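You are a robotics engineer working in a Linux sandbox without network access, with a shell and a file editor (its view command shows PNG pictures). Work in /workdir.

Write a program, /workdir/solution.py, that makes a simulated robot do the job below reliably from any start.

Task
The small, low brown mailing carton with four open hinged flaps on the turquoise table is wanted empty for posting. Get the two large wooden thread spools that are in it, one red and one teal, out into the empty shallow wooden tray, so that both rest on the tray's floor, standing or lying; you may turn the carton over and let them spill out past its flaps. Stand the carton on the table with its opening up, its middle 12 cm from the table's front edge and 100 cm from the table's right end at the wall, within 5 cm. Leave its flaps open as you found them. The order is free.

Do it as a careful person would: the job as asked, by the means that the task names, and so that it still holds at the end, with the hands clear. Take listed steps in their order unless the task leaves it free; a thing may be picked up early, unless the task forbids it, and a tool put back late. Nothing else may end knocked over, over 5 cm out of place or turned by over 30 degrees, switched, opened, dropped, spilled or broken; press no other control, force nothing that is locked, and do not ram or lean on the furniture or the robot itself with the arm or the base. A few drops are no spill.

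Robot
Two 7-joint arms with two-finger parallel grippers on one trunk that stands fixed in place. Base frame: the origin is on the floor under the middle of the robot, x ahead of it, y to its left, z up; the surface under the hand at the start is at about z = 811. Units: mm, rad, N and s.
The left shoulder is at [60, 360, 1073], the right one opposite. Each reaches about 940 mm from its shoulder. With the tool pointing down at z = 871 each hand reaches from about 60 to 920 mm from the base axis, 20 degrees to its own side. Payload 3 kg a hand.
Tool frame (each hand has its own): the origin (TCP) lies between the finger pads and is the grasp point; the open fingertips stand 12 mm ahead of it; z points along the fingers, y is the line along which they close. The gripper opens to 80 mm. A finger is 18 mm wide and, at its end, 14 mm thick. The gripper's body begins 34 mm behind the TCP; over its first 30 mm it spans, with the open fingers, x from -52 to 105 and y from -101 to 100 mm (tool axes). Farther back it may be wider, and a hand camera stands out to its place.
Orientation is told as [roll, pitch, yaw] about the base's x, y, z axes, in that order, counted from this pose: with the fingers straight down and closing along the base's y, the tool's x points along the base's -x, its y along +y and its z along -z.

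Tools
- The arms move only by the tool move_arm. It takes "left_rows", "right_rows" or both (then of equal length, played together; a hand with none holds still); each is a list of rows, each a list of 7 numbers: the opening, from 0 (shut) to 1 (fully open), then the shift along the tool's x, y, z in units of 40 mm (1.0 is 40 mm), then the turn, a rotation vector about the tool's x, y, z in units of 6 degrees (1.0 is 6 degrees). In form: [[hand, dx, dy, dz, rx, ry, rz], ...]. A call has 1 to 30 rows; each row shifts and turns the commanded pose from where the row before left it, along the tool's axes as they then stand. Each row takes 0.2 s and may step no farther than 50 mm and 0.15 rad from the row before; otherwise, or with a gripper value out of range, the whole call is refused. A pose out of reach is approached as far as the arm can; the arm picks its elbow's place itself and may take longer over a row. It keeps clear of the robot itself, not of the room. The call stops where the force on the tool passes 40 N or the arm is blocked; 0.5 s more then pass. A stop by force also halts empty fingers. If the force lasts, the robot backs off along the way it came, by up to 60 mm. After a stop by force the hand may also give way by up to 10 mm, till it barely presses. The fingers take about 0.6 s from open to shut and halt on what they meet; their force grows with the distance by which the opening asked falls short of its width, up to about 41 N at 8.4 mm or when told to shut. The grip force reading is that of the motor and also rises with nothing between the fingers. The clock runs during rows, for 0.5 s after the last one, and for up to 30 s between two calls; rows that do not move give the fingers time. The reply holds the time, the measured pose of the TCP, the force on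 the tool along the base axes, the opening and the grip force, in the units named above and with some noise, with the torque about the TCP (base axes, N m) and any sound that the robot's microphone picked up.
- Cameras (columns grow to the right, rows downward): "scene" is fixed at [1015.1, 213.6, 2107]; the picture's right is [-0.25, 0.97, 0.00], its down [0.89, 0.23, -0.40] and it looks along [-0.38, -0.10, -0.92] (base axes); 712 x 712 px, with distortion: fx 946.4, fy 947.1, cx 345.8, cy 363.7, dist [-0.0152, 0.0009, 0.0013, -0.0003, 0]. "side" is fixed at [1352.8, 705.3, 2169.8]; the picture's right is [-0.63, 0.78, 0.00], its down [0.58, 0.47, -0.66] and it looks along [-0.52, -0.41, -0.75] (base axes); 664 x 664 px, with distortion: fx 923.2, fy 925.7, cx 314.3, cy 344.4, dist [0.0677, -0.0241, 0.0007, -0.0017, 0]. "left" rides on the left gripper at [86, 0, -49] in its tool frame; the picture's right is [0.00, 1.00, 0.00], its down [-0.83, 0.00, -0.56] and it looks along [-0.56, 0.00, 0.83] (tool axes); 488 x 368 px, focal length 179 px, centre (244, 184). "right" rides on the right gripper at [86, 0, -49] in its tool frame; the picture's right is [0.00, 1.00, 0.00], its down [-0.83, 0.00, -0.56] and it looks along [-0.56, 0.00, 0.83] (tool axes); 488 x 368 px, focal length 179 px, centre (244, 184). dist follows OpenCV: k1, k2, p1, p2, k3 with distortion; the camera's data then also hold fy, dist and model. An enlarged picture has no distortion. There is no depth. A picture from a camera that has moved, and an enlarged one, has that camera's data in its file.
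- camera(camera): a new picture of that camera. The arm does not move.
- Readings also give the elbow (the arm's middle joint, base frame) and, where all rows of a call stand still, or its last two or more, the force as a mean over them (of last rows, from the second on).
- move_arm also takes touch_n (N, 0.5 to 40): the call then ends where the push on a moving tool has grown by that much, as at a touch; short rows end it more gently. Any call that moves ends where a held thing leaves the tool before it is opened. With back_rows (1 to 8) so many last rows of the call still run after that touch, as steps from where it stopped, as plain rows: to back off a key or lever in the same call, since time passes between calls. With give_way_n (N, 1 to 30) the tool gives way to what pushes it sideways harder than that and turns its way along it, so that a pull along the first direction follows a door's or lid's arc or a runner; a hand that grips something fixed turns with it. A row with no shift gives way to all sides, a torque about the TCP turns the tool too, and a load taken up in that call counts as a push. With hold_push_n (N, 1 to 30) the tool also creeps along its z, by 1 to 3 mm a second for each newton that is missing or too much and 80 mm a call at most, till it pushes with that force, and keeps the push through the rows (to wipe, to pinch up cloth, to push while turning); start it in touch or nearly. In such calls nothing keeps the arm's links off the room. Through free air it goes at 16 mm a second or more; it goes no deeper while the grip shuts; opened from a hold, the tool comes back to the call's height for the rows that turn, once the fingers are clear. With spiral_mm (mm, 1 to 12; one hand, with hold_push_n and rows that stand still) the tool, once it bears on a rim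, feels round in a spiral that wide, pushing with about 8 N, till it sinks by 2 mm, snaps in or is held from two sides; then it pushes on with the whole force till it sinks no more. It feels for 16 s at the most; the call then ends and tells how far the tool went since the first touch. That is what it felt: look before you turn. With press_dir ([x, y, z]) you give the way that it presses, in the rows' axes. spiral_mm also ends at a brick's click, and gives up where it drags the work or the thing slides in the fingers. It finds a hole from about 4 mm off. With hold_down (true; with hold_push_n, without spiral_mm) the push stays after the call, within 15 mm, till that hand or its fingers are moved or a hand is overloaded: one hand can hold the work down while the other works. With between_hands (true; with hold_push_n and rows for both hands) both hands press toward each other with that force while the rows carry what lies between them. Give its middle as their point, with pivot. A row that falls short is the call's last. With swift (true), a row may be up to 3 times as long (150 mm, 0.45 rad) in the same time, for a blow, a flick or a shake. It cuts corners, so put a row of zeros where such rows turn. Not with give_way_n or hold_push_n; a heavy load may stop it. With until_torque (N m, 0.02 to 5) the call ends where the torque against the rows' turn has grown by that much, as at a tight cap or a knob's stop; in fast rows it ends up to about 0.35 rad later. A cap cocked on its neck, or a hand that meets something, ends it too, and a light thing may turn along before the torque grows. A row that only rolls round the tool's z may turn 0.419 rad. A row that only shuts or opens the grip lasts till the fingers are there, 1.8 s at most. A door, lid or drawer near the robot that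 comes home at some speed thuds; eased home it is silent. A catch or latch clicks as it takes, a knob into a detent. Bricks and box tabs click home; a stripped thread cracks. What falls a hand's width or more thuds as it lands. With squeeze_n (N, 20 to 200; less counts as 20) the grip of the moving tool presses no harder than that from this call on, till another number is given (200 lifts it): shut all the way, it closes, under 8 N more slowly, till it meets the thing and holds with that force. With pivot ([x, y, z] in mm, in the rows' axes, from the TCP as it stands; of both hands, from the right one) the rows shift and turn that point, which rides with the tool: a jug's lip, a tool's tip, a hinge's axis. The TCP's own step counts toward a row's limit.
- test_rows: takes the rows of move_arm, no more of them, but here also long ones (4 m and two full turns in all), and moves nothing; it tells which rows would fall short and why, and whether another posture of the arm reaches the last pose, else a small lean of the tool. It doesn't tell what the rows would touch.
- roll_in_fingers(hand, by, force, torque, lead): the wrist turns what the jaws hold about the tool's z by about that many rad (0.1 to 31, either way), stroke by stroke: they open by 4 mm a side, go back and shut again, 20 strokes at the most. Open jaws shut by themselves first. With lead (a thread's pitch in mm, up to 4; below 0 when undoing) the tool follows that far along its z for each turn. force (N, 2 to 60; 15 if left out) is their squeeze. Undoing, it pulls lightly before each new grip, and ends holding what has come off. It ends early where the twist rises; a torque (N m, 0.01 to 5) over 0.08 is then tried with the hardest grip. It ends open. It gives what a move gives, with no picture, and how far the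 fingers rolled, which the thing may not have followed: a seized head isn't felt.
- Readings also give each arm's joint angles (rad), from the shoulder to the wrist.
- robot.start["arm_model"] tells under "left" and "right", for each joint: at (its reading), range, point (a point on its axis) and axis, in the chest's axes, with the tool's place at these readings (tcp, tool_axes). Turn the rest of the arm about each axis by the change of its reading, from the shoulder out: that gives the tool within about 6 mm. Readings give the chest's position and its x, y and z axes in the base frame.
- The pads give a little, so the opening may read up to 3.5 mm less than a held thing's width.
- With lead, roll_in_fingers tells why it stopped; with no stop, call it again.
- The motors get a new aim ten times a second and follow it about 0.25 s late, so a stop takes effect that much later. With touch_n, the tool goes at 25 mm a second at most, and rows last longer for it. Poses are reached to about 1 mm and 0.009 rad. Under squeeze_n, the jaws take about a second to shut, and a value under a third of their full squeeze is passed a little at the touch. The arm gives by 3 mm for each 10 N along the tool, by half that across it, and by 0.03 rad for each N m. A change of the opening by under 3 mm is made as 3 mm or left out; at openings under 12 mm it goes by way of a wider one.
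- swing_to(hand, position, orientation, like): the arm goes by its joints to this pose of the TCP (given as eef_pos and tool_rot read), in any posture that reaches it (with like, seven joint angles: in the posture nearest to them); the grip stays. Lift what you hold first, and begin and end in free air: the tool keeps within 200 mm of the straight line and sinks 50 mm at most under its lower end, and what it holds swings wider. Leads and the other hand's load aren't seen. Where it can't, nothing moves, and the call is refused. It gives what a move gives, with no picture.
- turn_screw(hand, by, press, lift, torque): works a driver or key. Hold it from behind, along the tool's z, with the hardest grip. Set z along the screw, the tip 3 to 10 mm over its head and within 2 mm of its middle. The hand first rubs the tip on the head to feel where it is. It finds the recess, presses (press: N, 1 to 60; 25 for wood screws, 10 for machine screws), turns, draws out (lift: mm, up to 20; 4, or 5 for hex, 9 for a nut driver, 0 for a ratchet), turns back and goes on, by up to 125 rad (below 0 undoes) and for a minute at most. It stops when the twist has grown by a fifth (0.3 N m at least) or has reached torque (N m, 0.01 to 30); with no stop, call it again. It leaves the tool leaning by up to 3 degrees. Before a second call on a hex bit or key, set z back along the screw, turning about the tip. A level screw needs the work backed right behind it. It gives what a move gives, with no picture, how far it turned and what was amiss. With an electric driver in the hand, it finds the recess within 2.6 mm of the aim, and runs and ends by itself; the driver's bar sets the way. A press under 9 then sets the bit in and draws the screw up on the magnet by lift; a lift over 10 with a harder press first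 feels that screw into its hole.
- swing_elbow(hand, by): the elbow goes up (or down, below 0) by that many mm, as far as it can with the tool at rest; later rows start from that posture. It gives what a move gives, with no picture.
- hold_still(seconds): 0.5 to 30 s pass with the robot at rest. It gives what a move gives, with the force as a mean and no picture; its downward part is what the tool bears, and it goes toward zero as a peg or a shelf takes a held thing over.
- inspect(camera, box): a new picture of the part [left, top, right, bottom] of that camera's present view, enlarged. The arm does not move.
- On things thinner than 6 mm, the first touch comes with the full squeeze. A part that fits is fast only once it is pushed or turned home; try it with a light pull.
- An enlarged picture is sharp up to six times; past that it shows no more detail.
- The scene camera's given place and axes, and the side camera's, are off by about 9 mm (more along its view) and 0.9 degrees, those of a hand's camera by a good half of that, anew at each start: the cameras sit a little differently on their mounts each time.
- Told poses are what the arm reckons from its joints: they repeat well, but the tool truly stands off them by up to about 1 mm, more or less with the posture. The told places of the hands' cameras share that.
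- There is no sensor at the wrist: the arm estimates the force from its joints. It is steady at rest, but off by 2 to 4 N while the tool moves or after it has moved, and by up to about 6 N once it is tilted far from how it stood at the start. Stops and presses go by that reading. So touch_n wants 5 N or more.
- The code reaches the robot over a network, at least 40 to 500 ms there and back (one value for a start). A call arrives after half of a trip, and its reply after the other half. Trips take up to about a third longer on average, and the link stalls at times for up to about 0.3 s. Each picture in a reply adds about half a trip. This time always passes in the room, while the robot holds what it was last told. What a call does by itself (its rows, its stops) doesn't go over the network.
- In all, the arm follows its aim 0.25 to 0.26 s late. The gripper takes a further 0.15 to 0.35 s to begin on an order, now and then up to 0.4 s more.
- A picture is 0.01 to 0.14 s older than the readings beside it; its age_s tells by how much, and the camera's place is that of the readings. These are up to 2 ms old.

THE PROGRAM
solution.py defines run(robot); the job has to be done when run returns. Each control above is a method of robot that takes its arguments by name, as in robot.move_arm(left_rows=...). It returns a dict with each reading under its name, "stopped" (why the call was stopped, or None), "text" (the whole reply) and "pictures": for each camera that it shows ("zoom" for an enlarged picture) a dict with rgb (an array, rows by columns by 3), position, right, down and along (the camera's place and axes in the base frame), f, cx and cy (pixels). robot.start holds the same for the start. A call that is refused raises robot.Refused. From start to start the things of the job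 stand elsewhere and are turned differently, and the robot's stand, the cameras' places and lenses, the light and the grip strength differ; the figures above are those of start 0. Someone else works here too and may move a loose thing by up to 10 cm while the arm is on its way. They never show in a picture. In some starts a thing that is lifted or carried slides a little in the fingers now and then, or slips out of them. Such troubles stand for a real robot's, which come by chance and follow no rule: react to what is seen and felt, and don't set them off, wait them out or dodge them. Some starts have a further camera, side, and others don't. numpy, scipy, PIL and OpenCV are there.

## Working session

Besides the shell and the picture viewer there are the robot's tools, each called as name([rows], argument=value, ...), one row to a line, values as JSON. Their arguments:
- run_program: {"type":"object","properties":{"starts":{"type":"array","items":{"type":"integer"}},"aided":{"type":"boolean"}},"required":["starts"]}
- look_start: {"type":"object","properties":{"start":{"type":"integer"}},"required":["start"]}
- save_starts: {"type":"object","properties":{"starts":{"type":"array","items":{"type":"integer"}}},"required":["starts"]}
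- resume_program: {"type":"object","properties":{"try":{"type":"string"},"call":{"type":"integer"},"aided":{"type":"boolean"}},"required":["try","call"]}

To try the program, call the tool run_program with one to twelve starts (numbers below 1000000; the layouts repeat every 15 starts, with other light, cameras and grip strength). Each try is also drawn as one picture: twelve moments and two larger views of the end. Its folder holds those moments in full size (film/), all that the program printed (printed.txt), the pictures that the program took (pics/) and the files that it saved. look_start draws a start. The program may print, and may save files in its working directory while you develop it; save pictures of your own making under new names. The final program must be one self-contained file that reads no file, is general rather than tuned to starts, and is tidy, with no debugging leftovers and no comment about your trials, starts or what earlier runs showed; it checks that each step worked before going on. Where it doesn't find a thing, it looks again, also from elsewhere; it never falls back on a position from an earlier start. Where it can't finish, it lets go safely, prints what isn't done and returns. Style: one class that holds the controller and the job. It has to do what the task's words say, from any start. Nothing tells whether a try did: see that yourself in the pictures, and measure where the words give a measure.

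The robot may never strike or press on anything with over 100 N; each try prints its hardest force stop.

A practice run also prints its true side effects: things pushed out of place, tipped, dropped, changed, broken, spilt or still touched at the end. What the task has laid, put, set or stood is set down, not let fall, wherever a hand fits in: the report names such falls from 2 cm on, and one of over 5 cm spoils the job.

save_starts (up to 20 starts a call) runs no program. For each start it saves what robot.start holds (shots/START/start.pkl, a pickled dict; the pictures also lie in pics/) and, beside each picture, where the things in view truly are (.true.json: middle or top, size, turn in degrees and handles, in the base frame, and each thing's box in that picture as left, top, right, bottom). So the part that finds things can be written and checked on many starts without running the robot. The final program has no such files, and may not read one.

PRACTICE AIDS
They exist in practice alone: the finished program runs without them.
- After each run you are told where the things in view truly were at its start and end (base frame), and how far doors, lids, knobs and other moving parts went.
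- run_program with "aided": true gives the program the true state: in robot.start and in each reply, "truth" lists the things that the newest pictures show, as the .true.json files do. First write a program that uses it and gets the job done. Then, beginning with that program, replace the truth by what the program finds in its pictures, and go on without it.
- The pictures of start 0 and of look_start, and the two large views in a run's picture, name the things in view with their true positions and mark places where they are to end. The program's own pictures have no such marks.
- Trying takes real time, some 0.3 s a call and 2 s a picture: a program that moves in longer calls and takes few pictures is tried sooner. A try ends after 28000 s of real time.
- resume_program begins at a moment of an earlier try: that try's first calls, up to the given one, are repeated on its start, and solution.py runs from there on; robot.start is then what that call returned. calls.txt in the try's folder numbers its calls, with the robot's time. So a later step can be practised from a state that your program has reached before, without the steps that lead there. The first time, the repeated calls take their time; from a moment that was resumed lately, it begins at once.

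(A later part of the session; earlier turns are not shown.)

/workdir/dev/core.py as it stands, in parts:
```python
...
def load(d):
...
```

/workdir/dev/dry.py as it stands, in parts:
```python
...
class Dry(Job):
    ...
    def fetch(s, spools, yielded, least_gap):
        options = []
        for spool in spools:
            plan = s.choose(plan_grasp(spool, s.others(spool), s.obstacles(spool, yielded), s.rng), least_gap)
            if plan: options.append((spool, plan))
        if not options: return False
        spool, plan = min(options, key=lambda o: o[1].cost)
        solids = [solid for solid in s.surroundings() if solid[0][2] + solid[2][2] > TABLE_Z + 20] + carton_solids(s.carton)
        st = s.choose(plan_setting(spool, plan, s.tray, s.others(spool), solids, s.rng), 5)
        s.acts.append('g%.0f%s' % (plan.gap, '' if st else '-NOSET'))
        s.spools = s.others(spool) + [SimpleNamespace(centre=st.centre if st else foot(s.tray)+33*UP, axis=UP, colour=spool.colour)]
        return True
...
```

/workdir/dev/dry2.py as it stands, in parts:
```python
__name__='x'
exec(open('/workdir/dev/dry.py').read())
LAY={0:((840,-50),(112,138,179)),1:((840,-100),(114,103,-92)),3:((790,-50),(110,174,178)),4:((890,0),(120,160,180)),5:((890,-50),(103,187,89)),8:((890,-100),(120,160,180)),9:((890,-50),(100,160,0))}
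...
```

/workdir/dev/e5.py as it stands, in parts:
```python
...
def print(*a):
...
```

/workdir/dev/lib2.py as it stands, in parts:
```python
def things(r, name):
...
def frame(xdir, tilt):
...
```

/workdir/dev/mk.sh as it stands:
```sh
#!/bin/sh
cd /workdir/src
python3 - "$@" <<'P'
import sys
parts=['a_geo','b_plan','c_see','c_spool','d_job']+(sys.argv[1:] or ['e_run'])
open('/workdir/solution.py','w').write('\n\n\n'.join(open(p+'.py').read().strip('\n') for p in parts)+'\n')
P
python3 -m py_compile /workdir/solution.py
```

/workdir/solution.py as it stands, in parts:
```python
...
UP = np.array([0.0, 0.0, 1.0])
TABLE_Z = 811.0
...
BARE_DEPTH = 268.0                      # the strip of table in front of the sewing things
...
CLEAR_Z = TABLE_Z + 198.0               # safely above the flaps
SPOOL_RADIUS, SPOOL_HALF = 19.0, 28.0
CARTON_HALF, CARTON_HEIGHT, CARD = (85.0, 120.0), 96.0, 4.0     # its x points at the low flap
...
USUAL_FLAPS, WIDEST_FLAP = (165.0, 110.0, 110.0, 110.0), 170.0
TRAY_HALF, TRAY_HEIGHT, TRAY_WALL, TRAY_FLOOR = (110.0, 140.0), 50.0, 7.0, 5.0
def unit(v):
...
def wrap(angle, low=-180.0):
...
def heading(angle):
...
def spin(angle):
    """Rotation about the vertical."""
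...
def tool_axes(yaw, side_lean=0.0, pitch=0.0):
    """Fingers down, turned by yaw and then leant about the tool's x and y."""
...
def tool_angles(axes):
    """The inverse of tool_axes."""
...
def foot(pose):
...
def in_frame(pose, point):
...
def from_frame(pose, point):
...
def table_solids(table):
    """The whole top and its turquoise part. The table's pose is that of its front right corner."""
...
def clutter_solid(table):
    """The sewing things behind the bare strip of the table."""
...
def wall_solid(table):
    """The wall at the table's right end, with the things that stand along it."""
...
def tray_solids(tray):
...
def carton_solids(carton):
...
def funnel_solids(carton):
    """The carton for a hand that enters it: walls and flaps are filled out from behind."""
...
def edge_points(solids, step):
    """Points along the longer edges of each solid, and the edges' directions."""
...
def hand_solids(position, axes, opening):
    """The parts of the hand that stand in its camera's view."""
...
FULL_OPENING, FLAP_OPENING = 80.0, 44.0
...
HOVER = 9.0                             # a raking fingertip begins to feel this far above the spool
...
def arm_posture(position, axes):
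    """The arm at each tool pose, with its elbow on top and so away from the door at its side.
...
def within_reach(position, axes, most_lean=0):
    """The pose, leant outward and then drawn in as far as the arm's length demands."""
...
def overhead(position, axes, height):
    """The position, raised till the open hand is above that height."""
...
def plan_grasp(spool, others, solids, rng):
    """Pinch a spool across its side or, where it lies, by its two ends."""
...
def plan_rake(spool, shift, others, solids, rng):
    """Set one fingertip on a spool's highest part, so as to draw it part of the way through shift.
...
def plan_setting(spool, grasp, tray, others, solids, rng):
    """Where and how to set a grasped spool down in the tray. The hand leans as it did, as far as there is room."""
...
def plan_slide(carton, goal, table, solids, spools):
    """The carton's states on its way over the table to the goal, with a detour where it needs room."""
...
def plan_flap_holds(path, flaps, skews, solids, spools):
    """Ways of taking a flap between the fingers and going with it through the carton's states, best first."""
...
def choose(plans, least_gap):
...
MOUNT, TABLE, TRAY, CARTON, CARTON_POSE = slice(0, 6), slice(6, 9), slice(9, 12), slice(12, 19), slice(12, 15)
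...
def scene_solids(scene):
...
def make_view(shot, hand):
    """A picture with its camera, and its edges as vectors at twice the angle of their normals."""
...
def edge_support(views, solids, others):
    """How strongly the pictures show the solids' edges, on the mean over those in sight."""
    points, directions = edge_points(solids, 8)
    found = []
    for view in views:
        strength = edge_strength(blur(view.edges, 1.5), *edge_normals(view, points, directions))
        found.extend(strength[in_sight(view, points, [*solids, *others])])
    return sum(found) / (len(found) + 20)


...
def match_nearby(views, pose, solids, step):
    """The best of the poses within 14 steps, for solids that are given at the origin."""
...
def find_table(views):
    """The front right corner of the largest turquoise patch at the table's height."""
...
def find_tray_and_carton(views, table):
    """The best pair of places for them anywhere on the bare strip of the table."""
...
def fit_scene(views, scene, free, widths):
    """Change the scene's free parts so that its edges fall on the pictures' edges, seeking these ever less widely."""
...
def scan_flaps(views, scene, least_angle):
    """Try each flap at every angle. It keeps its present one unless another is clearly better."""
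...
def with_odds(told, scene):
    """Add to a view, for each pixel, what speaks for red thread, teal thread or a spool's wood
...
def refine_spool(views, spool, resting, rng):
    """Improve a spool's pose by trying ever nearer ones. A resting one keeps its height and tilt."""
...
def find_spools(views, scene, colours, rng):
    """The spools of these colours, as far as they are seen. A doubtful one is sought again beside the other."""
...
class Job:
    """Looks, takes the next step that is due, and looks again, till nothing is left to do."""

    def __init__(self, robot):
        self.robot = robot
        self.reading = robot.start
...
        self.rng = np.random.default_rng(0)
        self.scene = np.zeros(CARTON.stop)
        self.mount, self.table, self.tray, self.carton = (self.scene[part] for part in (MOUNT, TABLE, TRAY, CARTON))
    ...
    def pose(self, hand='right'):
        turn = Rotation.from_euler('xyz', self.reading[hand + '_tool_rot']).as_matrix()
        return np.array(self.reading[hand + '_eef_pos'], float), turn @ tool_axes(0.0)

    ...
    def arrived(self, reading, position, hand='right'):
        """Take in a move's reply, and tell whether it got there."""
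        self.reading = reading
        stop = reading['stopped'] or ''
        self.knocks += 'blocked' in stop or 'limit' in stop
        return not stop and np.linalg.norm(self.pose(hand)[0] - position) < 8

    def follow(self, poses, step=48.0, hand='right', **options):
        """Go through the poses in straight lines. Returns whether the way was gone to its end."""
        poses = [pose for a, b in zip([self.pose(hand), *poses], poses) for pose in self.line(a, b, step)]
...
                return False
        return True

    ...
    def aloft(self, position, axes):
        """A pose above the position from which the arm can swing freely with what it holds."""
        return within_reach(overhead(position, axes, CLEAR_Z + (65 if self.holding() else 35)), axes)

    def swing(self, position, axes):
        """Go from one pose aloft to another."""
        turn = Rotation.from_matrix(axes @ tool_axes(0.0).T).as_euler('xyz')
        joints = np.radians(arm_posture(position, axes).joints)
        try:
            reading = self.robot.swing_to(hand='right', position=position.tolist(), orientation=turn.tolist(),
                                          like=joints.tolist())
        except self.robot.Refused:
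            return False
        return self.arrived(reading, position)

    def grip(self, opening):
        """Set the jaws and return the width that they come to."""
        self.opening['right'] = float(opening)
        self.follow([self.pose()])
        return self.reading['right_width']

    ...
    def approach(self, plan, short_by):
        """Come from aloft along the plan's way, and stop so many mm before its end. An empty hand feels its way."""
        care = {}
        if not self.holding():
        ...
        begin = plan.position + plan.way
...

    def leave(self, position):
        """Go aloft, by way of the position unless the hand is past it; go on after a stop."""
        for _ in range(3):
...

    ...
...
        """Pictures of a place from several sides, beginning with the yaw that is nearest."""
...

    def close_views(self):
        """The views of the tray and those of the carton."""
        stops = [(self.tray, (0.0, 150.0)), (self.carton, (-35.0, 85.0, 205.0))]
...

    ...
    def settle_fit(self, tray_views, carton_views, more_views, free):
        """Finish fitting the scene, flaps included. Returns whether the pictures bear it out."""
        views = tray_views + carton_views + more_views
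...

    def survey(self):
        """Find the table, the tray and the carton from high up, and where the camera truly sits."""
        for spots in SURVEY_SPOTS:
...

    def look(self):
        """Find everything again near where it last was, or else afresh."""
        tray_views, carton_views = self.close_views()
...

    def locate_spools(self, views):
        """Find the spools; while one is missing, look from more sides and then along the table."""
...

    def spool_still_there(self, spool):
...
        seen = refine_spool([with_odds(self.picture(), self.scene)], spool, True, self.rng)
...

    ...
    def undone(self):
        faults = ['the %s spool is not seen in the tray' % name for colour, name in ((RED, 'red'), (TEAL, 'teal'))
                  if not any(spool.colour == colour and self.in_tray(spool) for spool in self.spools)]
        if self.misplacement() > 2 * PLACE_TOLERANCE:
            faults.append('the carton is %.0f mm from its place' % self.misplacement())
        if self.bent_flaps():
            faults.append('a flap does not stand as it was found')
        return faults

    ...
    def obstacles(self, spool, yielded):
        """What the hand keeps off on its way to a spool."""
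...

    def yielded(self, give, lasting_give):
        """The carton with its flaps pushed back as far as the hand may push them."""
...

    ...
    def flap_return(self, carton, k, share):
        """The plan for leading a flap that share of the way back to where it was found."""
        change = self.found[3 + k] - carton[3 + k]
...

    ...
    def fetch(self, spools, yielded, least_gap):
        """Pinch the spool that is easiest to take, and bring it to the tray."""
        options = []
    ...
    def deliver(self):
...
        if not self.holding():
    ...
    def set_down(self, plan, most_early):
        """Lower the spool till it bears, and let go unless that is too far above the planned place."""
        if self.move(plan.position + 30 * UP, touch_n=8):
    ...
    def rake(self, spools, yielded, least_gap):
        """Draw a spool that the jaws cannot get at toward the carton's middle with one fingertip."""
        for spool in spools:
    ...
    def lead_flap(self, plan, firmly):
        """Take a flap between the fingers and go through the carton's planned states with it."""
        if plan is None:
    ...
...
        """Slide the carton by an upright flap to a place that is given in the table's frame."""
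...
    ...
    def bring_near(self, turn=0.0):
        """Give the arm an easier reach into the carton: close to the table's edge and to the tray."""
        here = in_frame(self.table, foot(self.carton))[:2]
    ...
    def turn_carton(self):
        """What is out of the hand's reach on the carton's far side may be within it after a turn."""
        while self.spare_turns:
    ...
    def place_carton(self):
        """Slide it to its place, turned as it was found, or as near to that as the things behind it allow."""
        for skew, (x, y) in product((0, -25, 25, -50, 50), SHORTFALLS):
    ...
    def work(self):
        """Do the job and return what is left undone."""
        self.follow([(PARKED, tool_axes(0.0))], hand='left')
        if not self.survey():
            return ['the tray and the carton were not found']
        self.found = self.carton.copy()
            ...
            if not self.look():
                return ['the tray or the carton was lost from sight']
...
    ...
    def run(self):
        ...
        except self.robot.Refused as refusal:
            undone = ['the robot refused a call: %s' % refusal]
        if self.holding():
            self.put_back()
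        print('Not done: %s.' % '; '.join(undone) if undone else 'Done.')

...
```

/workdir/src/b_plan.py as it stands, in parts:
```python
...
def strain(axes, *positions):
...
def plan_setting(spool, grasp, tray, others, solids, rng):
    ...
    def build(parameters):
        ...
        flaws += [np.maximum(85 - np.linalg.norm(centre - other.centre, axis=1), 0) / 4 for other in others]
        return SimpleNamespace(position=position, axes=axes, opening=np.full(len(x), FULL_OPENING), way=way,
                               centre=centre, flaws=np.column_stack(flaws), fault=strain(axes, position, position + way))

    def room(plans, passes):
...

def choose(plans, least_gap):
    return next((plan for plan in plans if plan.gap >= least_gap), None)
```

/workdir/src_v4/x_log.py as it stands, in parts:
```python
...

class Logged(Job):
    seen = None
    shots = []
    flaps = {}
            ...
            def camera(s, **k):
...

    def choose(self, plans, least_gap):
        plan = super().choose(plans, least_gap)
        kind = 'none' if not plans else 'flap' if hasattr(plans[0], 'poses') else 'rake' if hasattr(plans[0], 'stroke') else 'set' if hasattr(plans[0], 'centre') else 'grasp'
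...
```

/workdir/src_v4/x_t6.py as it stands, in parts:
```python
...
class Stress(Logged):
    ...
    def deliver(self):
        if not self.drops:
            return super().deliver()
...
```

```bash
p='/workdir/src/a_geo.py'; s=open(p).read()
s=s.replace('''def carton_solids(carton):''','''def with_flap(carton, k, angle):
    return np.where(np.arange(len(carton)) == 3 + k, angle, carton)


def carton_solids(carton):''')
open(p,'w').write(s)
E
cat > src/c_spool.py <<'E'
# ---- Seeing the spools ----

RED, TEAL, WOOD, DEPTH = range(4)       # the layers of a view's odds
CARD_WARMTH = np.float32([0.26, 0.34])  # log of red over green and of green over blue, in neutral light
CLEAR_SHARPNESS = 0.8                   # of a spool's outline where its pose is right


def ramp(value, low, high):
    return np.clip((value - low) / (high - low), 0, 1)


def with_odds(told, scene):
    """Add to a view, for each pixel, what speaks for red thread, teal thread or a spool's wood
    in front of what the scene would show there, and how deep the scene lies."""
    view = mounted(told, scene[MOUNT])
    rows, columns = view.rgb.shape[:2]
    pixels = np.dstack(np.meshgrid(np.arange(columns), np.arange(rows)))
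    rays = np.dstack([(pixels - view.middle) / view.f, np.ones((rows, columns))]) @ view.axes.T
    depths = np.array([first_hit(view.position, rays, solids) for solids in (
        tray_solids(scene[TRAY]) + carton_solids(scene[CARTON]), table_solids(scene[TABLE])[1:],
        [clutter_solid(scene[TABLE]), *view.hand])])
    depth = np.minimum(depths.min(0), 2000)
    tan, table = (ndimage.binary_erosion(depths[k] == depth, iterations=3) for k in range(2))
    logs = np.log(blur(view.rgb, 0.7) + 6)
    warmth = logs[..., :2] - logs[..., 1:]
    if tan.sum() > 2000:
        warmth += CARD_WARMTH - np.median(warmth[tan], axis=0)
    red_green, green_blue = warmth[..., 0], warmth[..., 1]
    red = ramp(red_green - green_blue, 0.15, 0.45) * ramp(red_green, 0.2, 0.4)
    teal = ramp(red_green, 0.05, -0.15) * ramp(logs[..., 0] - np.log(blur(view.rgb[..., 0], 10) + 6), 0.35, 0.15)
    wood = ramp(red_green + green_blue, 0.2, 0.35) * (1 - red)
    view.odds = np.float32(np.dstack([red * (0.3 + (tan | table)) - 0.3, teal * (0.3 + tan) - 0.3,
                                      wood * table - np.maximum(red, teal) / 2, depth]))
    return view


def spool_model():
    """The half of a spool that faces a camera lying toward +y and +z.

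    Patches have a place, a normal as long as their area, and whether they are thread. Edges
    have a place, a direction as long as they are, and whether they lie behind the near end.
    """
    def ring(angles, radius, z):
        return radius * heading(angles) + z * UP

    def joined(parts):
        return [np.float32(np.vstack([np.broadcast_to(part[k], part[0].shape) for part in parts])) for k in range(3)]

    half, full = np.arange(15.0, 180.0, 25.0), np.arange(0.0, 360.0, 20.0)
    patches = [(ring(half, 17.8, z), 49 * heading(half), True) for z in np.linspace(-19, 19, 7)]
    patches += [(ring(half, 19, z), 50 * heading(half), False) for z in (-25, 25)]
    patches += [(ring(full[::step], radius, 28), 47 * UP, False) for step, radius in ((1, 15), (3, 8))]
    edges = [(ring(full, 19, 28), 6.6 * heading(full + 90), False)]
    edges += [(ring(half, radius, z), 8 * heading(half + 90), True) for z, radius in ((-28, 19), (-22, 18), (22, 19))]
    edges += [(ring(np.array([0.0, 180.0]), 17.8, z), 7 * UP, True) for z in np.linspace(-21, 21, 7)]
    return joined(patches), joined(edges)


SPOOL_PATCHES, SPOOL_EDGES = spool_model()


def odds_at(view, points):
    """The view's odds at the points, and which of these the scene does not hide."""
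    odds = sample(view.odds, project(view, points))
    return odds, odds[..., DEPTH] > (points - np.float32(view.position)) @ np.float32(view.axes[:, 2]) - 8


def spool_evidence(views, centres, axes, colour, sigma):
    """For each pose of a spool: what speaks for it by colour (in cm2), by edges (in cm),
    and how much edge would be in sight."""
    evidence = np.zeros((3, len(centres)))
    for view in views:
        toward = view.position - centres
        end = axes * np.where(dot(axes, toward) < 0, -1, 1)[:, None]
        side = np.cross(toward, end)
        frames = np.float32(np.stack([unit(side), np.cross(end, unit(side)), end], 1))
        sight = np.einsum('nij,nj->ni', frames, unit(toward))

        places, normals, thread = SPOOL_PATCHES
        odds, shown = odds_at(view, np.float32(centres)[:, None] + places @ frames)
        areas = np.maximum(sight @ normals.T, 0) * shown / 100
        evidence[0] += dot(np.where(thread[:, 0], odds[..., colour], odds[..., WOOD]), areas)

        places, directions, behind = SPOOL_EDGES
        points = np.float32(centres)[:, None] + places @ frames
        lengths = np.sqrt(np.maximum(dot(directions, directions) - (sight @ directions.T) ** 2, 0)) / 10
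        end_on = ramp(np.linalg.norm(side, axis=1), 60, SPOOL_RADIUS)
        lengths *= odds_at(view, points)[1] * (1 - behind[:, 0] * end_on[:, None])
        strength = edge_strength(blur(view.edges, sigma), *edge_normals(view, points, unit(directions) @ frames))
        evidence[1] += dot(np.minimum(strength, 1.5), lengths)
        evidence[2] += lengths.sum(1)
    return evidence


def refine_spool(views, spool, resting, rng):
    """Improve a spool's pose by trying ever nearer ones. A resting one keeps its height and tilt."""
    spread = np.repeat([4.0, 0.15] if resting else [7.0, 0.3], 3)
    if resting:
        lying = spool.axis[2] == 0
        spread *= [1, 1, 0, lying, lying, 0]
    pose = np.r_[spool.centre, spool.axis]
    for shrink in 0.75 ** np.arange(9):
        poses = pose + shrink * spread * rng.standard_normal((60 if resting else 150, 6))
        poses[:, 3:] = unit(poses[:, 3:])
        by_colour, by_edges, _ = spool_evidence(views, poses[:, :3], poses[:, 3:], spool.colour, 0.5 + 1.5 * shrink)
        pose = poses[np.argsort(-by_colour - by_edges)[:4]].mean(0)
    centre, axis = pose[:3], unit(pose[3:])
    by_colour, by_edges, outline = spool_evidence(views, centre[None], axis[None], spool.colour, 0.6)[:, 0]
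    return SimpleNamespace(centre=centre, axis=axis, colour=spool.colour, score=by_colour + by_edges,
                           by_colour=by_colour, outline=outline, sharpness=by_edges / (outline + 3))


def resting_places(scene):
    """Points on the floors of the carton and the tray, on the table round them, and on top of them."""
    places = grid(scene[TABLE], np.arange(-60.0, BARE_DEPTH - 10, 6), np.arange(150.0, 1250.0, 6))
    tray, carton = tray_solids(scene[TRAY]), carton_solids(scene[CARTON])
    above = foot(scene[CARTON]) + 20000 * UP
    layers = []
    for solids in ([table_solids(scene[TABLE])[0], tray[0], carton[0]], tray + carton):
        share = first_hit(above, places - above, solids)
        layers.append(above + (places - above)[share < 2] * share[share < 2, None])
    places = np.unique(np.round(np.vstack(layers)), axis=0)
    return places[solid_distance(places + SPOOL_RADIUS * UP, tray + carton) > 12]


def likeliest(spools):
    return max(spools, key=lambda spool: spool.score)


def credible(spools):
    return [spool for spool in spools if spool.by_colour > 0.5 and spool.sharpness > 0.4]


def find_spool(views, places, colour, others, rng):
    """The likeliest pose of a spool, standing, lying or leaning, beside the others or on top of them."""
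    places = places[distance(places + 25 * UP, [], others) > 10]
    hints = sum(sample(blur(np.maximum(view.odds, 0), 7), project(view, places + 30 * UP)) for view in views)
    tops = [other.centre + half_height(other) * UP + 7 * heading(np.arange(0, 360, 60)) for other in others]
    likely = np.vstack([places[np.argsort(-hints[:, colour] - hints[:, WOOD] / 2)[:300]], *tops])
    turns = np.vstack([UP, heading(np.arange(0.0, 180.0, 15.0))])
    heights = np.where(turns[:, 2:] > 0, SPOOL_HALF, SPOOL_RADIUS)
    centres, axes = (likely[:, None] + heights * UP).reshape(-1, 3), np.tile(turns, (len(likely), 1))
    scores = spool_evidence(views, centres, axes, colour, 2.0)[:2].sum(0)
    resting = []
    for kind in (axes[:, 2] > 0, axes[:, 2] == 0):
        i = np.where(kind, scores, -np.inf).argmax()
        resting.append(refine_spool(views, SimpleNamespace(centre=centres[i], axis=axes[i], colour=colour), True, rng))
    best = likeliest(resting)
    if best.sharpness < CLEAR_SHARPNESS:
        leaning = [refine_spool(views, refine_spool(views, spool, False, rng), False, rng) for spool in resting]
        best = likeliest([best] + [spool for spool in leaning if spool.score > 1.2 * best.score])
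    return best


def find_spools(views, scene, colours, rng):
    """The spools of these colours, as far as they are seen. A doubtful one is sought again beside the other."""
    places = resting_places(scene)
    spools = [find_spool(views, places, colour, [], rng) for colour in colours]
    spools.sort(key=lambda spool: spool.sharpness)
    for i, spool in enumerate(spools):
        others = credible(spools[:i] + spools[i + 1:])
        if others and (spool.sharpness < CLEAR_SHARPNESS or distance(spool.centre, [], others) < 10):
            spools[i] = find_spool(views, places, spool.colour, others, rng)
    return credible(spools)
E
```

```text
(no output)
```

```bash
cd /workdir; cat > src/d_job.py <<'E'
# ---- The job ----

FROM_EDGE, FROM_END = 120.0, 1000.0     # where the carton's middle is wanted
SHORTFALLS = [(0, 0), (12, 0), (12, 12), (24, 0), (24, 12), (12, 28), (33, 0), (24, 24)]    # where room is scarce
PLACE_TOLERANCE, TURN_TOLERANCE, FLAP_TOLERANCE = 20.0, 15.0, 8.0

PARKED = np.array([330.0, 560.0, 1220.0])       # the left hand, out of the way
SURVEY_SPOTS = [[(520, -400), (520, 30)], [(440, -330), (440, 170)], [(580, -430), (580, -50)]]
SURVEY_Z, LOOK_Z = TABLE_Z + 390.0, TABLE_Z + 270.0
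LEAST_SUPPORT = 0.55                    # of a thing's edges in the pictures of a look
LEAST_GLIMPSE = 0.35                    # and in one picture from close by

SPOOL_GRIP, CARD_GRIP = 25.0, 1.5       # shut jaws that stay wider than this hold it
MOST_SAG = 42.0                         # how far a spool may have slid in the jaws
RAKE_DEPTH = 2.0                        # about 4 N: more would drag the carton along
MOST_STEPS, MOST_SPOOL_STEPS, MOST_KNOCKS = 40, 30, 4

# Ever bolder ways to a spool: how far the hand may push back a flap that it can lead home again,
# how far any other flap, and how near it may come to things.
EFFORTS = [(0, 0, 2.5), (15, 5, 2.0), (35, 5, 1.0), (35, 22, 0.0), (35, 22, -2.0)]
HELPFUL_TURNS = (-50.0, 25.0, -25.0, -50.0)     # of the carton, to be tried in this order when all of those fail


class Job:
    """Looks, takes the next step that is due, and looks again, till nothing is left to do."""

    def __init__(self, robot):
        self.robot = robot
        self.reading = robot.start
        self.opening = {hand: min(robot.start[hand + '_width'], FULL_OPENING) for hand in ('left', 'right')}
        self.rng = np.random.default_rng(0)
        self.scene = np.zeros(CARTON.stop)
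        self.mount, self.table, self.tray, self.carton = (self.scene[part] for part in (MOUNT, TABLE, TRAY, CARTON))
        self.found = None               # the carton's state before anything was touched
        self.spools = []
        self.taken = self.grasp = None  # the last spool taken, and the plan by which it was
        self.stalls = 0                 # steps since a spool last moved
        self.knocks = 0                 # moves that were stopped by something in the way
        self.spare_turns = list(HELPFUL_TURNS)

    # Moving

    def pose(self, hand='right'):
        turn = Rotation.from_euler('xyz', self.reading[hand + '_tool_rot']).as_matrix()
        return np.array(self.reading[hand + '_eef_pos'], float), turn @ tool_axes(0.0)

    def rows(self, poses, hand):
        poses = [self.pose(hand), *poses]
        return [[self.opening[hand] / FULL_OPENING, *map(float, (b - a) @ old / 40),
                 *map(float, Rotation.from_matrix(old.T @ new).as_rotvec(degrees=True) / 6)]
                for (a, old), (b, new) in zip(poses, poses[1:])]

    @staticmethod
    def line(start, end, step):
        turn = Rotation.from_matrix(start[1].T @ end[1]).as_rotvec()
        count = int(np.ceil(max(np.linalg.norm(end[0] - start[0]) / step, np.linalg.norm(turn) / 0.14, 1)))
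        return [(start[0] + (end[0] - start[0]) * s, start[1] @ Rotation.from_rotvec(s * turn).as_matrix())
                for s in np.arange(1, count + 1) / count]

    def arrived(self, reading, position, hand='right'):
        """Take in a move's reply, and tell whether it got there."""
        self.reading = reading
        stop = reading['stopped'] or ''
        self.knocks += 'blocked' in stop or 'limit' in stop
        return not stop and np.linalg.norm(self.pose(hand)[0] - position) < 8

    def follow(self, poses, step=48.0, hand='right', **options):
        """Go through the poses in straight lines. Returns whether the way was gone to its end."""
        poses = [pose for a, b in zip([self.pose(hand), *poses], poses) for pose in self.line(a, b, step)]
        for part in (poses[i:i + 30] for i in range(0, len(poses), 30)):
            reading = self.robot.move_arm(**{hand + '_rows': self.rows(part, hand)}, **options)
            if not self.arrived(reading, part[-1][0], hand):
                return False
        return True

    def move(self, *positions, step=48.0, **options):
        return self.follow([(position, self.pose()[1]) for position in positions], step, **options)

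    def aloft(self, position, axes):
        """A pose above the position from which the arm can swing freely with what it holds."""
        return within_reach(overhead(position, axes, CLEAR_Z + (65 if self.holding() else 35)), axes)

    def swing(self, position, axes):
        """Go from one pose aloft to another."""
        turn = Rotation.from_matrix(axes @ tool_axes(0.0).T).as_euler('xyz')
        joints = np.radians(arm_posture(position, axes).joints)
        try:
            reading = self.robot.swing_to(hand='right', position=position.tolist(), orientation=turn.tolist(),
                                          like=joints.tolist())
        except self.robot.Refused:
            return False
        return self.arrived(reading, position)

    def grip(self, opening):
        """Set the jaws and return the width that they come to."""
        self.opening['right'] = float(opening)
        self.follow([self.pose()])
        return self.reading['right_width']

    def holding(self):
        return self.opening['right'] == 0 and self.reading['right_width'] > SPOOL_GRIP

    def approach(self, plan, short_by):
        """Come from aloft along the plan's way, and stop so many mm before its end. An empty hand feels its way."""
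        care = {}
        if not self.holding():
            self.opening['right'], care = float(plan.opening), {'touch_n': 12}
        begin = plan.position + plan.way
        return (self.swing(*self.aloft(begin, plan.axes))
                and self.follow([(overhead(begin, plan.axes, CLEAR_Z), plan.axes), (begin, plan.axes)], 25)
                and self.move(plan.position + short_by * unit(plan.way), step=25, **care))

    def leave(self, position):
        """Go aloft, by way of the position unless the hand is past it; go on after a stop."""
        for _ in range(3):
            here, axes = self.pose()
            out = position if here[2] < position[2] else here
            if self.move(out, overhead(out, axes, CLEAR_Z), self.aloft(out, axes)[0], step=25):
                break

    # Looking

    def picture(self):
        position, axes = self.pose()
        hand = hand_solids(position, axes, self.reading['right_width'])
        if self.holding():
            hand.append((position + 18 * axes[:, 2], axes, np.full(3, 40.0)))
        return make_view(self.robot.camera(camera='right')['pictures']['right'], hand)

    def view_from(self, position, axes):
        if not self.holding() and self.opening['right'] < 60:
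            self.grip(FULL_OPENING)
        self.swing(*within_reach(position, axes, 20))
        return self.picture()

    def views_round(self, place, yaws):
        """Pictures of a place from several sides, beginning with the yaw that is nearest."""
        if wrap(tool_angles(self.pose()[1])[0] - np.mean(yaws)) > 0:
            yaws = yaws[::-1]
        return [self.view_from(np.array([*place[:2], LOOK_Z]) - 30 * heading(yaw), tool_axes(yaw)) for yaw in yaws]

    def close_views(self):
        """The views of the tray and those of the carton."""
        stops = [(self.tray, (0.0, 150.0)), (self.carton, (-35.0, 85.0, 205.0))]
        order = sorted(range(2), key=lambda i: np.linalg.norm(stops[i][0][:2] - self.pose()[0][:2]))
        views = {i: self.views_round(*stops[i]) for i in order}
        return views[0], views[1]

    def mounted(self, views):
        return [mounted(view, self.mount) for view in views]

    def support(self, views, solids):
        return edge_support(self.mounted(views), solids, scene_solids(self.scene))

    def match(self, tray_views, carton_views, step):
        tray, carton = tray_solids(np.zeros(3)), carton_solids([0, 0, 0, *self.carton[3:]])
        self.tray[:] = match_nearby(self.mounted(tray_views), self.tray, tray, step)
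        self.carton[:3] = match_nearby(self.mounted(carton_views), self.carton, carton, step)

    def settle_fit(self, tray_views, carton_views, more_views, free):
        """Finish fitting the scene, flaps included. Returns whether the pictures bear it out."""
        views = tray_views + carton_views + more_views
        self.carton[:] = scan_flaps(self.mounted(views), self.scene, 85.0 if self.found is None else 10.0)
        self.match(tray_views, carton_views, 1.5)
        self.scene[:] = fit_scene(views, self.scene, free, [2, 2, 1.5, 1.5, 1.2, 1.2])
        return min(self.support(tray_views, tray_solids(self.tray)),
                   self.support(carton_views, carton_solids(self.carton))) > LEAST_SUPPORT

    def survey(self):
        """Find the table, the tray and the carton from high up, and where the camera truly sits."""
        for spots in SURVEY_SPOTS:
            wide = [self.view_from(np.array([*spot, SURVEY_Z]), tool_axes(0.0, 0.0, 15.0)) for spot in spots]
            table = find_table(self.mounted(wide))
            if table is None:
                continue
            self.table[:] = table
            self.tray[:], self.carton[:] = find_tray_and_carton(self.mounted(wide), table)
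            self.scene[:] = fit_scene(wide, self.scene, [TABLE, TRAY, CARTON_POSE], [6, 5, 4, 3, 2])
            tray_views, carton_views = self.close_views()
            self.scene[:] = fit_scene(wide + tray_views + carton_views, self.scene,
                                      [MOUNT, TABLE, TRAY, CARTON_POSE], [8, 6, 6, 5, 4, 3, 3, 2])
            if self.settle_fit(tray_views, carton_views, wide, [MOUNT, TABLE, TRAY, CARTON]):
                self.locate_spools(tray_views + carton_views)
                return True
            self.mount[:] = 0
        return False

    def look(self):
        """Find everything again near where it last was, or else afresh."""
        tray_views, carton_views = self.close_views()
        self.match(tray_views, carton_views, 8.0)
        self.scene[:] = fit_scene(tray_views + carton_views, self.scene, [TRAY, CARTON_POSE], [6, 5, 4, 3, 2])
        if not self.settle_fit(tray_views, carton_views, [], [TRAY, CARTON]):
            return self.survey()
        self.locate_spools(tray_views + carton_views)
        return True

    def locate_spools(self, views):
        """Find the spools; while one is missing, look from more sides and then along the table."""
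        colours = {RED, TEAL} - ({self.taken.colour} if self.holding() else set())
        views = [with_odds(view, self.scene) for view in views]
        between = (self.tray + self.carton[:3]) / 2
        side = spin(self.table[2]) @ [0, 230, 0]
        further = [[(self.carton, (25.0, 145.0)), (between, (-10.0, 170.0))],
                   [(foot(self.tray) - 0.8 * side, (-60.0, 90.0)), (foot(self.carton) + side, (-40.0, 100.0))]]
        self.spools = find_spools(views, self.scene, colours, self.rng)
        while len(self.spools) < len(colours) and further:
            views += [with_odds(view, self.scene) for stop in further.pop(0) for view in self.views_round(*stop)]
            self.spools = find_spools(views, self.scene, colours, self.rng)

    def spool_still_there(self, spool):
        """A last look from close by. A spool that is hidden from here gets the benefit of the doubt."""
        seen = refine_spool([with_odds(self.picture(), self.scene)], spool, True, self.rng)
        return seen.outline < 10 or (np.linalg.norm(seen.centre - spool.centre) < 5 and seen.sharpness > 0.3)

    def still_there(self, solids):
        return self.support([self.picture()], solids) > LEAST_GLIMPSE

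    # The state of the job

    def in_carton(self, spool):
        return (np.abs(in_frame(self.carton, spool.centre)) < [*CARTON_HALF, CARTON_HEIGHT]).all()

    def in_tray(self, spool):
        return (np.abs(in_frame(self.tray, spool.centre)) < [*TRAY_HALF, TRAY_FLOOR + SPOOL_HALF + 6]).all()

    def others(self, spool):
        return [other for other in self.spools if other.colour != spool.colour]

    def loose_spools(self):
        return [spool for spool in self.spools if not self.in_carton(spool)]

    def misplacement(self):
        return np.linalg.norm(in_frame(self.table, foot(self.carton))[:2] - [FROM_EDGE, FROM_END])

    def bent_flaps(self):
        return [k for k in range(4) if abs(self.carton[3 + k] - self.found[3 + k]) > FLAP_TOLERANCE]

    def undone(self):
        faults = ['the %s spool is not seen in the tray' % name for colour, name in ((RED, 'red'), (TEAL, 'teal'))
                  if not any(spool.colour == colour and self.in_tray(spool) for spool in self.spools)]
        if self.misplacement() > 2 * PLACE_TOLERANCE:
            faults.append('the carton is %.0f mm from its place' % self.misplacement())
        if self.bent_flaps():
            faults.append('a flap does not stand as it was found')
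        return faults

    # What is in the way

    def fixtures(self):
        return [clutter_solid(self.table), wall_solid(self.table)]

    def surroundings(self):
        return self.fixtures() + tray_solids(self.tray)

    def obstacles(self, spool, yielded):
        """What the hand keeps off on its way to a spool."""
        carton = funnel_solids(yielded) if self.in_carton(spool) else carton_solids(self.carton)
        return [table_solids(self.table)[0], *self.surroundings(), *carton]

    def yielded(self, give, lasting_give):
        """The carton with its flaps pushed back as far as the hand may push them."""
        if not give:
            return self.carton
        angles = np.minimum(self.found[3:] + lasting_give, WIDEST_FLAP)
        for k, more in product(range(4), np.linspace(give, 0, 3, endpoint=False)):
            angle = min(self.found[3 + k] + more, WIDEST_FLAP)
            if angle > angles[k] and self.flap_return(with_flap(self.carton, k, angle), k, 1):
                angles[k] = angle
        return np.r_[self.carton[:3], np.maximum(self.carton[3:], angles)]

    def flap_hold(self, path, flaps, skews):
        return choose(plan_flap_holds(path, flaps, skews, self.surroundings(), self.loose_spools()), 5)

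    def flap_return(self, carton, k, share):
        """The plan for leading a flap that share of the way back to where it was found."""
        change = self.found[3 + k] - carton[3 + k]
        goal = with_flap(carton, k, carton[3 + k] + share * (change + 2 * np.sign(change)))
        return self.flap_hold(np.linspace(carton, goal, 9), [k], [0, -15, 15, -30, 30, -42, 42])

    # The steps. Each returns whether it found something to try; the next look tells how it went.

    def fetch(self, spools, yielded, least_gap):
        """Pinch the spool that is easiest to take, and bring it to the tray."""
        options = []
        for spool in spools:
            plans = plan_grasp(spool, self.others(spool), self.obstacles(spool, yielded), self.rng)
            if plan := choose(plans, least_gap):
                options.append((spool, plan))
        if not options:
            return False
        spool, plan = self.taken, self.grasp = min(options, key=lambda option: option[1].cost)
        if self.approach(plan, 45) and self.spool_still_there(spool) and self.move(plan.position, touch_n=7):
            if self.grip(0) < SPOOL_GRIP:
                self.grip(plan.opening)
        self.leave(plan.position + plan.way)
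        self.deliver()
        return True

    def deliver(self):
        """Set the spool that the hand holds down in the tray."""
        if not self.holding():
            return False
        solids = self.fixtures() + carton_solids(self.carton)
        plan = choose(plan_setting(self.taken, self.grasp, self.tray, self.others(self.taken), solids, self.rng), 5)
        if plan is None:
            self.put_back()
        elif self.approach(plan, 100) and self.still_there(tray_solids(self.tray)):
            self.set_down(plan, MOST_SAG)
        else:
            self.leave(plan.position + plan.way)
        return True

    def set_down(self, plan, most_early):
        """Lower the spool till it bears, and let go unless that is too far above the planned place."""
        if self.move(plan.position + 30 * UP, touch_n=8):
            for force in (5, 8):
                if self.pose()[0][2] > plan.position[2] + 4 and self.holding():
                    self.move(plan.position - 14 * UP, touch_n=force)
        position = self.pose()[0]
        if position[2] < plan.position[2] + most_early:
            self.grip(plan.opening)
        self.leave(position + plan.way)

    def put_back(self):
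        self.approach(self.grasp, 60)
        self.set_down(self.grasp, np.inf)

    def rake(self, spools, yielded, least_gap):
        """Draw a spool that the jaws cannot get at toward the carton's middle with one fingertip."""
        for spool in spools:
            shift = (foot(self.carton) - spool.centre) * [1, 1, 0]
            overhanging = in_frame(self.table, spool.centre)[0] < -22
            if overhanging or np.linalg.norm(shift) < 12:
                continue
            plans = plan_rake(spool, shift, self.others(spool), self.obstacles(spool, yielded), self.rng)
            plan = choose(plans, least_gap)
            if plan is None:
                continue
            if self.approach(plan, 35) and self.spool_still_there(spool) and self.move(plan.position, touch_n=8):
                touched = not self.move(plan.position - 2 * HOVER * UP, touch_n=5)
                if touched:
                    pressed = self.pose()[0] - RAKE_DEPTH * UP
                    way = pressed, pressed + plan.stroke, pressed + plan.stroke + HOVER * UP
                    self.follow([(position, plan.axes) for position in way], 4)
            self.leave(plan.position + plan.way)
            return True
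        return False

    def lead_flap(self, plan, firmly):
        """Take a flap between the fingers and go through the carton's planned states with it."""
        if plan is None:
            return False
        if (self.approach(plan, 70) and self.still_there(carton_solids(self.carton))
                and self.move(plan.position, touch_n=7)):
            if self.grip(0 if firmly else plan.loose_opening) > CARD_GRIP:
                self.follow(plan.poses[1:])
                reached = np.argmin([np.linalg.norm(position - self.pose()[0]) for position, _ in plan.poses])
                self.carton[:] = plan.path[reached]
            self.grip(plan.opening)
        position, axes = self.pose()
        self.leave(position + axes @ (plan.way @ plan.axes))
        return True

    def slide_carton(self, place, turn):
        """Slide the carton by an upright flap to a place that is given in the table's frame."""
        goal = [*from_frame(self.table, [*place, 0])[:2], self.carton[2] + turn]
        path = plan_slide(self.carton, goal, self.table, self.surroundings(), self.loose_spools())
        upright = np.flatnonzero(np.abs(self.carton[3:] - 90) < 50)
        return path is not None and self.lead_flap(self.flap_hold(path, upright, [0]), firmly=True)

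    def bring_near(self, turn=0.0):
        """Give the arm an easier reach into the carton: close to the table's edge and to the tray."""
        here = in_frame(self.table, foot(self.carton))[:2]
        turned = [*self.carton[:2], self.carton[2] + turn, *self.carton[3:]]
        carton, tray = (in_frame(self.table, edge_points(solids, 12)[0])
                        for solids in (carton_solids(turned), tray_solids(self.tray)))
        behind, beside = BARE_DEPTH - carton[:, 0].max() - 6, carton[:, 1].min() - tray[:, 1].max() - 6
        place = np.array([min(80, here[0] + behind), here[1] - (beside if turn else max(beside, 0))])
        return bool(turn or np.linalg.norm(place - here) > 40) and self.slide_carton(place, turn)

    def turn_carton(self):
        """What is out of the hand's reach on the carton's far side may be within it after a turn."""
        while self.spare_turns:
            turn = wrap(self.found[2] + self.spare_turns.pop(0) - self.carton[2])
            if abs(turn) > TURN_TOLERANCE and self.bring_near(turn):
                self.stalls = 0
                return True
        return False

    def restore_flap(self, flaps):
        return any(self.lead_flap(self.flap_return(self.carton, k, share), firmly=False)
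                   for k, share in product(flaps, (1, 0.5)))

    def empty_carton(self):
        waiting = [spool for spool in self.spools if not self.in_tray(spool)]
        inside = [spool for spool in waiting if self.in_carton(spool)]
        if not waiting:
            return False
        if self.restore_flap([k for k in self.bent_flaps() if self.carton[3 + k] < self.found[3 + k]]):
            return True
        for give, lasting_give, least_gap in EFFORTS[self.stalls // 2:]:
            yielded = self.yielded(give, lasting_give)
            if (self.fetch(waiting, yielded, max(least_gap, 2.0)) or (inside and self.bring_near())
                    or self.rake(inside, yielded, least_gap)):
                return True
        return bool(inside) and self.turn_carton()

    def restore_flaps(self):
        return bool(self.bent_flaps()) and (self.restore_flap(self.bent_flaps()) or self.turn_carton())

    def place_carton(self):
        """Slide it to its place, turned as it was found, or as near to that as the things behind it allow."""
        for skew, (x, y) in product((0, -25, 25, -50, 50), SHORTFALLS):
            turn = wrap(self.found[2] + skew - self.carton[2])
            if abs(turn) < TURN_TOLERANCE and self.misplacement() < max(PLACE_TOLERANCE, np.hypot(x, y) + 6):
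                return False
            if self.slide_carton([FROM_EDGE - x, FROM_END - y], turn):
                return True
        return False

    def work(self):
        """Do the job and return what is left undone."""
        self.follow([(PARKED, tool_axes(0.0))], hand='left')
        if not self.survey():
            return ['the tray and the carton were not found']
        self.found = self.carton.copy()
        for step in range(MOST_STEPS):
            before = self.spools
            if self.knocks >= MOST_KNOCKS or not (self.deliver() or (step < MOST_SPOOL_STEPS and self.empty_carton())
                                                  or self.restore_flaps() or self.place_carton()):
                break
            if not self.look():
                return ['the tray or the carton was lost from sight']
            moved = any(old.colour == new.colour and np.linalg.norm(old.centre - new.centre) > 6
                        for old, new in product(before, self.spools))
            self.stalls = 0 if moved else self.stalls + 1
        return self.undone()

    def run(self):
        try:
            undone = self.work()
        except self.robot.Refused as refusal:
            undone = ['the robot refused a call: %s' % refusal]
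        if self.holding():
            self.put_back()
        print('Not done: %s.' % '; '.join(undone) if undone else 'Done.')
E
dev/mk.sh; python3 dev/lint.py; wc solution.py; cat dev/t12.py
```

```text
unused method __init__
unused global run
451 121                                centre=centre, flaws=np.column_stack(flaws), fault=strain(axes, position, position + way))
 1335  8197 67838 solution.py
# regression of find_spools over saved looks
exec(open('/workdir/dev/core.py').read())
import time
for d in sys.argv[1:]:
    S, V = load(d); looks = {}
    for i, s in enumerate(S):
        if 'look' in s: looks.setdefault(s['look'][0], []).append(i)
    row = []; t0 = time.time(); last = None
    for n, idx in looks.items():
        idx = idx[:5]; scene = S[idx[0]]['look'][1]
        T = {tuple(t['centre']): t for i in idx for t in S[i]['truth'] or [] if t['name'] == 'large wooden thread spool'}
        key = sorted(np.round(np.array(list(T)) / 8).tolist())
        if key == last: continue
        last = key
        sp = find_spools([with_odds(V[i], scene) for i in idx], scene, {RED, TEAL}, np.random.default_rng(1))
        row.append('%d:' % n + ','.join('%s%.0f/%.2f' % ('RT'[s.colour], min(np.linalg.norm(s.centre - c) for c in T), s.sharpness) for s in sp) + ('!' * (len(T) - len(sp))))
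    print(d, ' '.join(row), '%.1fs' % ((time.time() - t0) / len(row)), flush=True)
```

```bash
cd /workdir; python3 - <<'E'
p='src/b_plan.py'; s=open(p).read()
s=s.replace("""        return SimpleNamespace(position=position, axes=axes, opening=np.full(len(x), FULL_OPENING), way=way,
                               centre=centre, flaws=np.column_stack(flaws), fault=strain(axes, position, position + way))
""","""        fault = strain(axes, position, position + way)
        return SimpleNamespace(position=position, axes=axes, opening=np.full(len(x), FULL_OPENING), way=way,
                               centre=centre, flaws=np.column_stack(flaws), fault=fault)
""")
open(p,'w').write(s)
p='src/x_log.py'; s=open(p).read()
i=s.index("    def choose(self"); k=s.index("    def approach(")
body=s[i:k]; s=s[:i]+s[k:]
body='\n'.join(l[4:] for l in body.splitlines()).replace('def choose(self, plans','def choose(plans').replace('super().choose','_choose')
s=s.replace("\n\nclass Logged(Job):","_choose = choose\n"+body+"\n\nclass Logged(Job):")
open(p,'w').write(s)
for p in ('src/x_t6.py','src/x_t7.py'):
    s=open(p).read().replace("if not self.drops:","if not self.drops or not self.holding():"); open(p,'w').write(s)
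p='dev/dry.py'; s=open(p).read().replace('s.choose(','choose(')
s=s.replace("solids = [solid for solid in s.surroundings() if solid[0][2] + solid[2][2] > TABLE_Z + 20] + carton_solids(s.carton)","solids = s.fixtures() + carton_solids(s.carton)")
open(p,'w').write(s)
E
cat > dev/t14.py <<'E'
# old vs new source: same results?
import pickle, numpy as np
from types import SimpleNamespace
def ns(d):
    g={}; exec(''.join(open('/workdir/%s/%s.py' % (d,p)).read() + '\n' for p in ['a_geo','b_plan','c_see','c_spool','d_job']), g); return SimpleNamespace(**g)
S=pickle.load(open('/workdir/runs/026_start80/saved.pkl','rb'))
out=[]
for m in (ns('src_v4'),ns('src')):
    V=[m.make_view(s['shot'],s['hand']) for s in S[:7]]; r=[]
    z=np.zeros(6); W=[m.mounted(v,z) for v in V]
    tb=m.find_table(W[:2]); tr,ca=m.find_tray_and_carton(W[:2],tb); sc=np.r_[z,tb,tr,ca]; r.append(sc)
    sc=m.fit_scene(V[:2],sc,[m.TABLE,m.TRAY,m.CARTON_POSE],[6,5,4,3,2]); sc=m.fit_scene(V,sc,[m.MOUNT,m.TABLE,m.TRAY,m.CARTON_POSE],[8,6,6,5,4,3,3,2]); r.append(sc)
    W=[m.mounted(v,sc[:6]) for v in V]; bent=sc.copy(); bent[-2]=140
    r.append(m.scan_flaps(W,bent,10.)); r.append([m.edge_support(W,m.tray_solids(sc[m.TRAY]),m.scene_solids(sc))])
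    rng=np.random.default_rng(0); sp=m.find_spools([m.with_odds(v,sc) for v in V[2:]],sc,{0,1},rng)
    r.append(np.hstack([np.r_[s.centre,s.axis,s.score,s.sharpness] for s in sp]))
    j=m.Job(SimpleNamespace(start=dict(left_width=80,right_width=80))); j.scene[:]=sc; j.found=j.carton.copy(); j.spools=sp
    for e in m.EFFORTS: r.append(j.yielded(*e[:2]))
    o=j.obstacles(sp[0],j.yielded(0,0)); g=m.plan_grasp(sp[0],sp[1:],o,rng)[0]; r.append(np.r_[g.position,g.way,g.gap,g.cost])
    k=m.plan_rake(sp[0],np.array([5,30,0.]),sp[1:],o,rng)[0]; r.append(np.r_[k.position,k.stroke,k.gap,k.cost])
    so=(j.fixtures() if hasattr(j,'fixtures') else [s for s in j.surroundings() if s[0][2]+s[2][2]>831])+m.carton_solids(j.carton)
    k=m.plan_setting(sp[0],g,j.tray,sp[1:],so,rng)[0]; r.append(np.r_[k.position,k.way,k.gap,k.cost])
    got=[]; j.lead_flap=lambda p,firmly: got.append(p) or p is not None
    j.place_carton(); j.bring_near(-50.); j.carton[4]=130; j.restore_flaps()
    for p in got: r.append(np.r_[p.position,p.path[-1],p.gap,p.cost,p.opening] if p else [0])
    out.append(r)
print(len(out[0]),len(out[1]),[float('%.2g'%np.abs(np.subtract(a,b)).max()) for a,b in zip(*out)])
E
export OMP_NUM_THREADS=1; python3 dev/t14.py; dev/mk.sh; python3 dev/lint.py
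```

```text
16 16 [0.0, 0.0, 0.0, 1.2e-15, 0.0, 20.0, 0.0, 0.0, 0.0, 0.0, 0.0, 0.0, 0.0, 0.0, 0.0, 0.0]
unused method __init__
unused global run
```

```bash
cd /workdir; rm -rf src_v5; cp -r src src_v5; dev/mk.sh x_log x_t1
```

```text
(no output)
```

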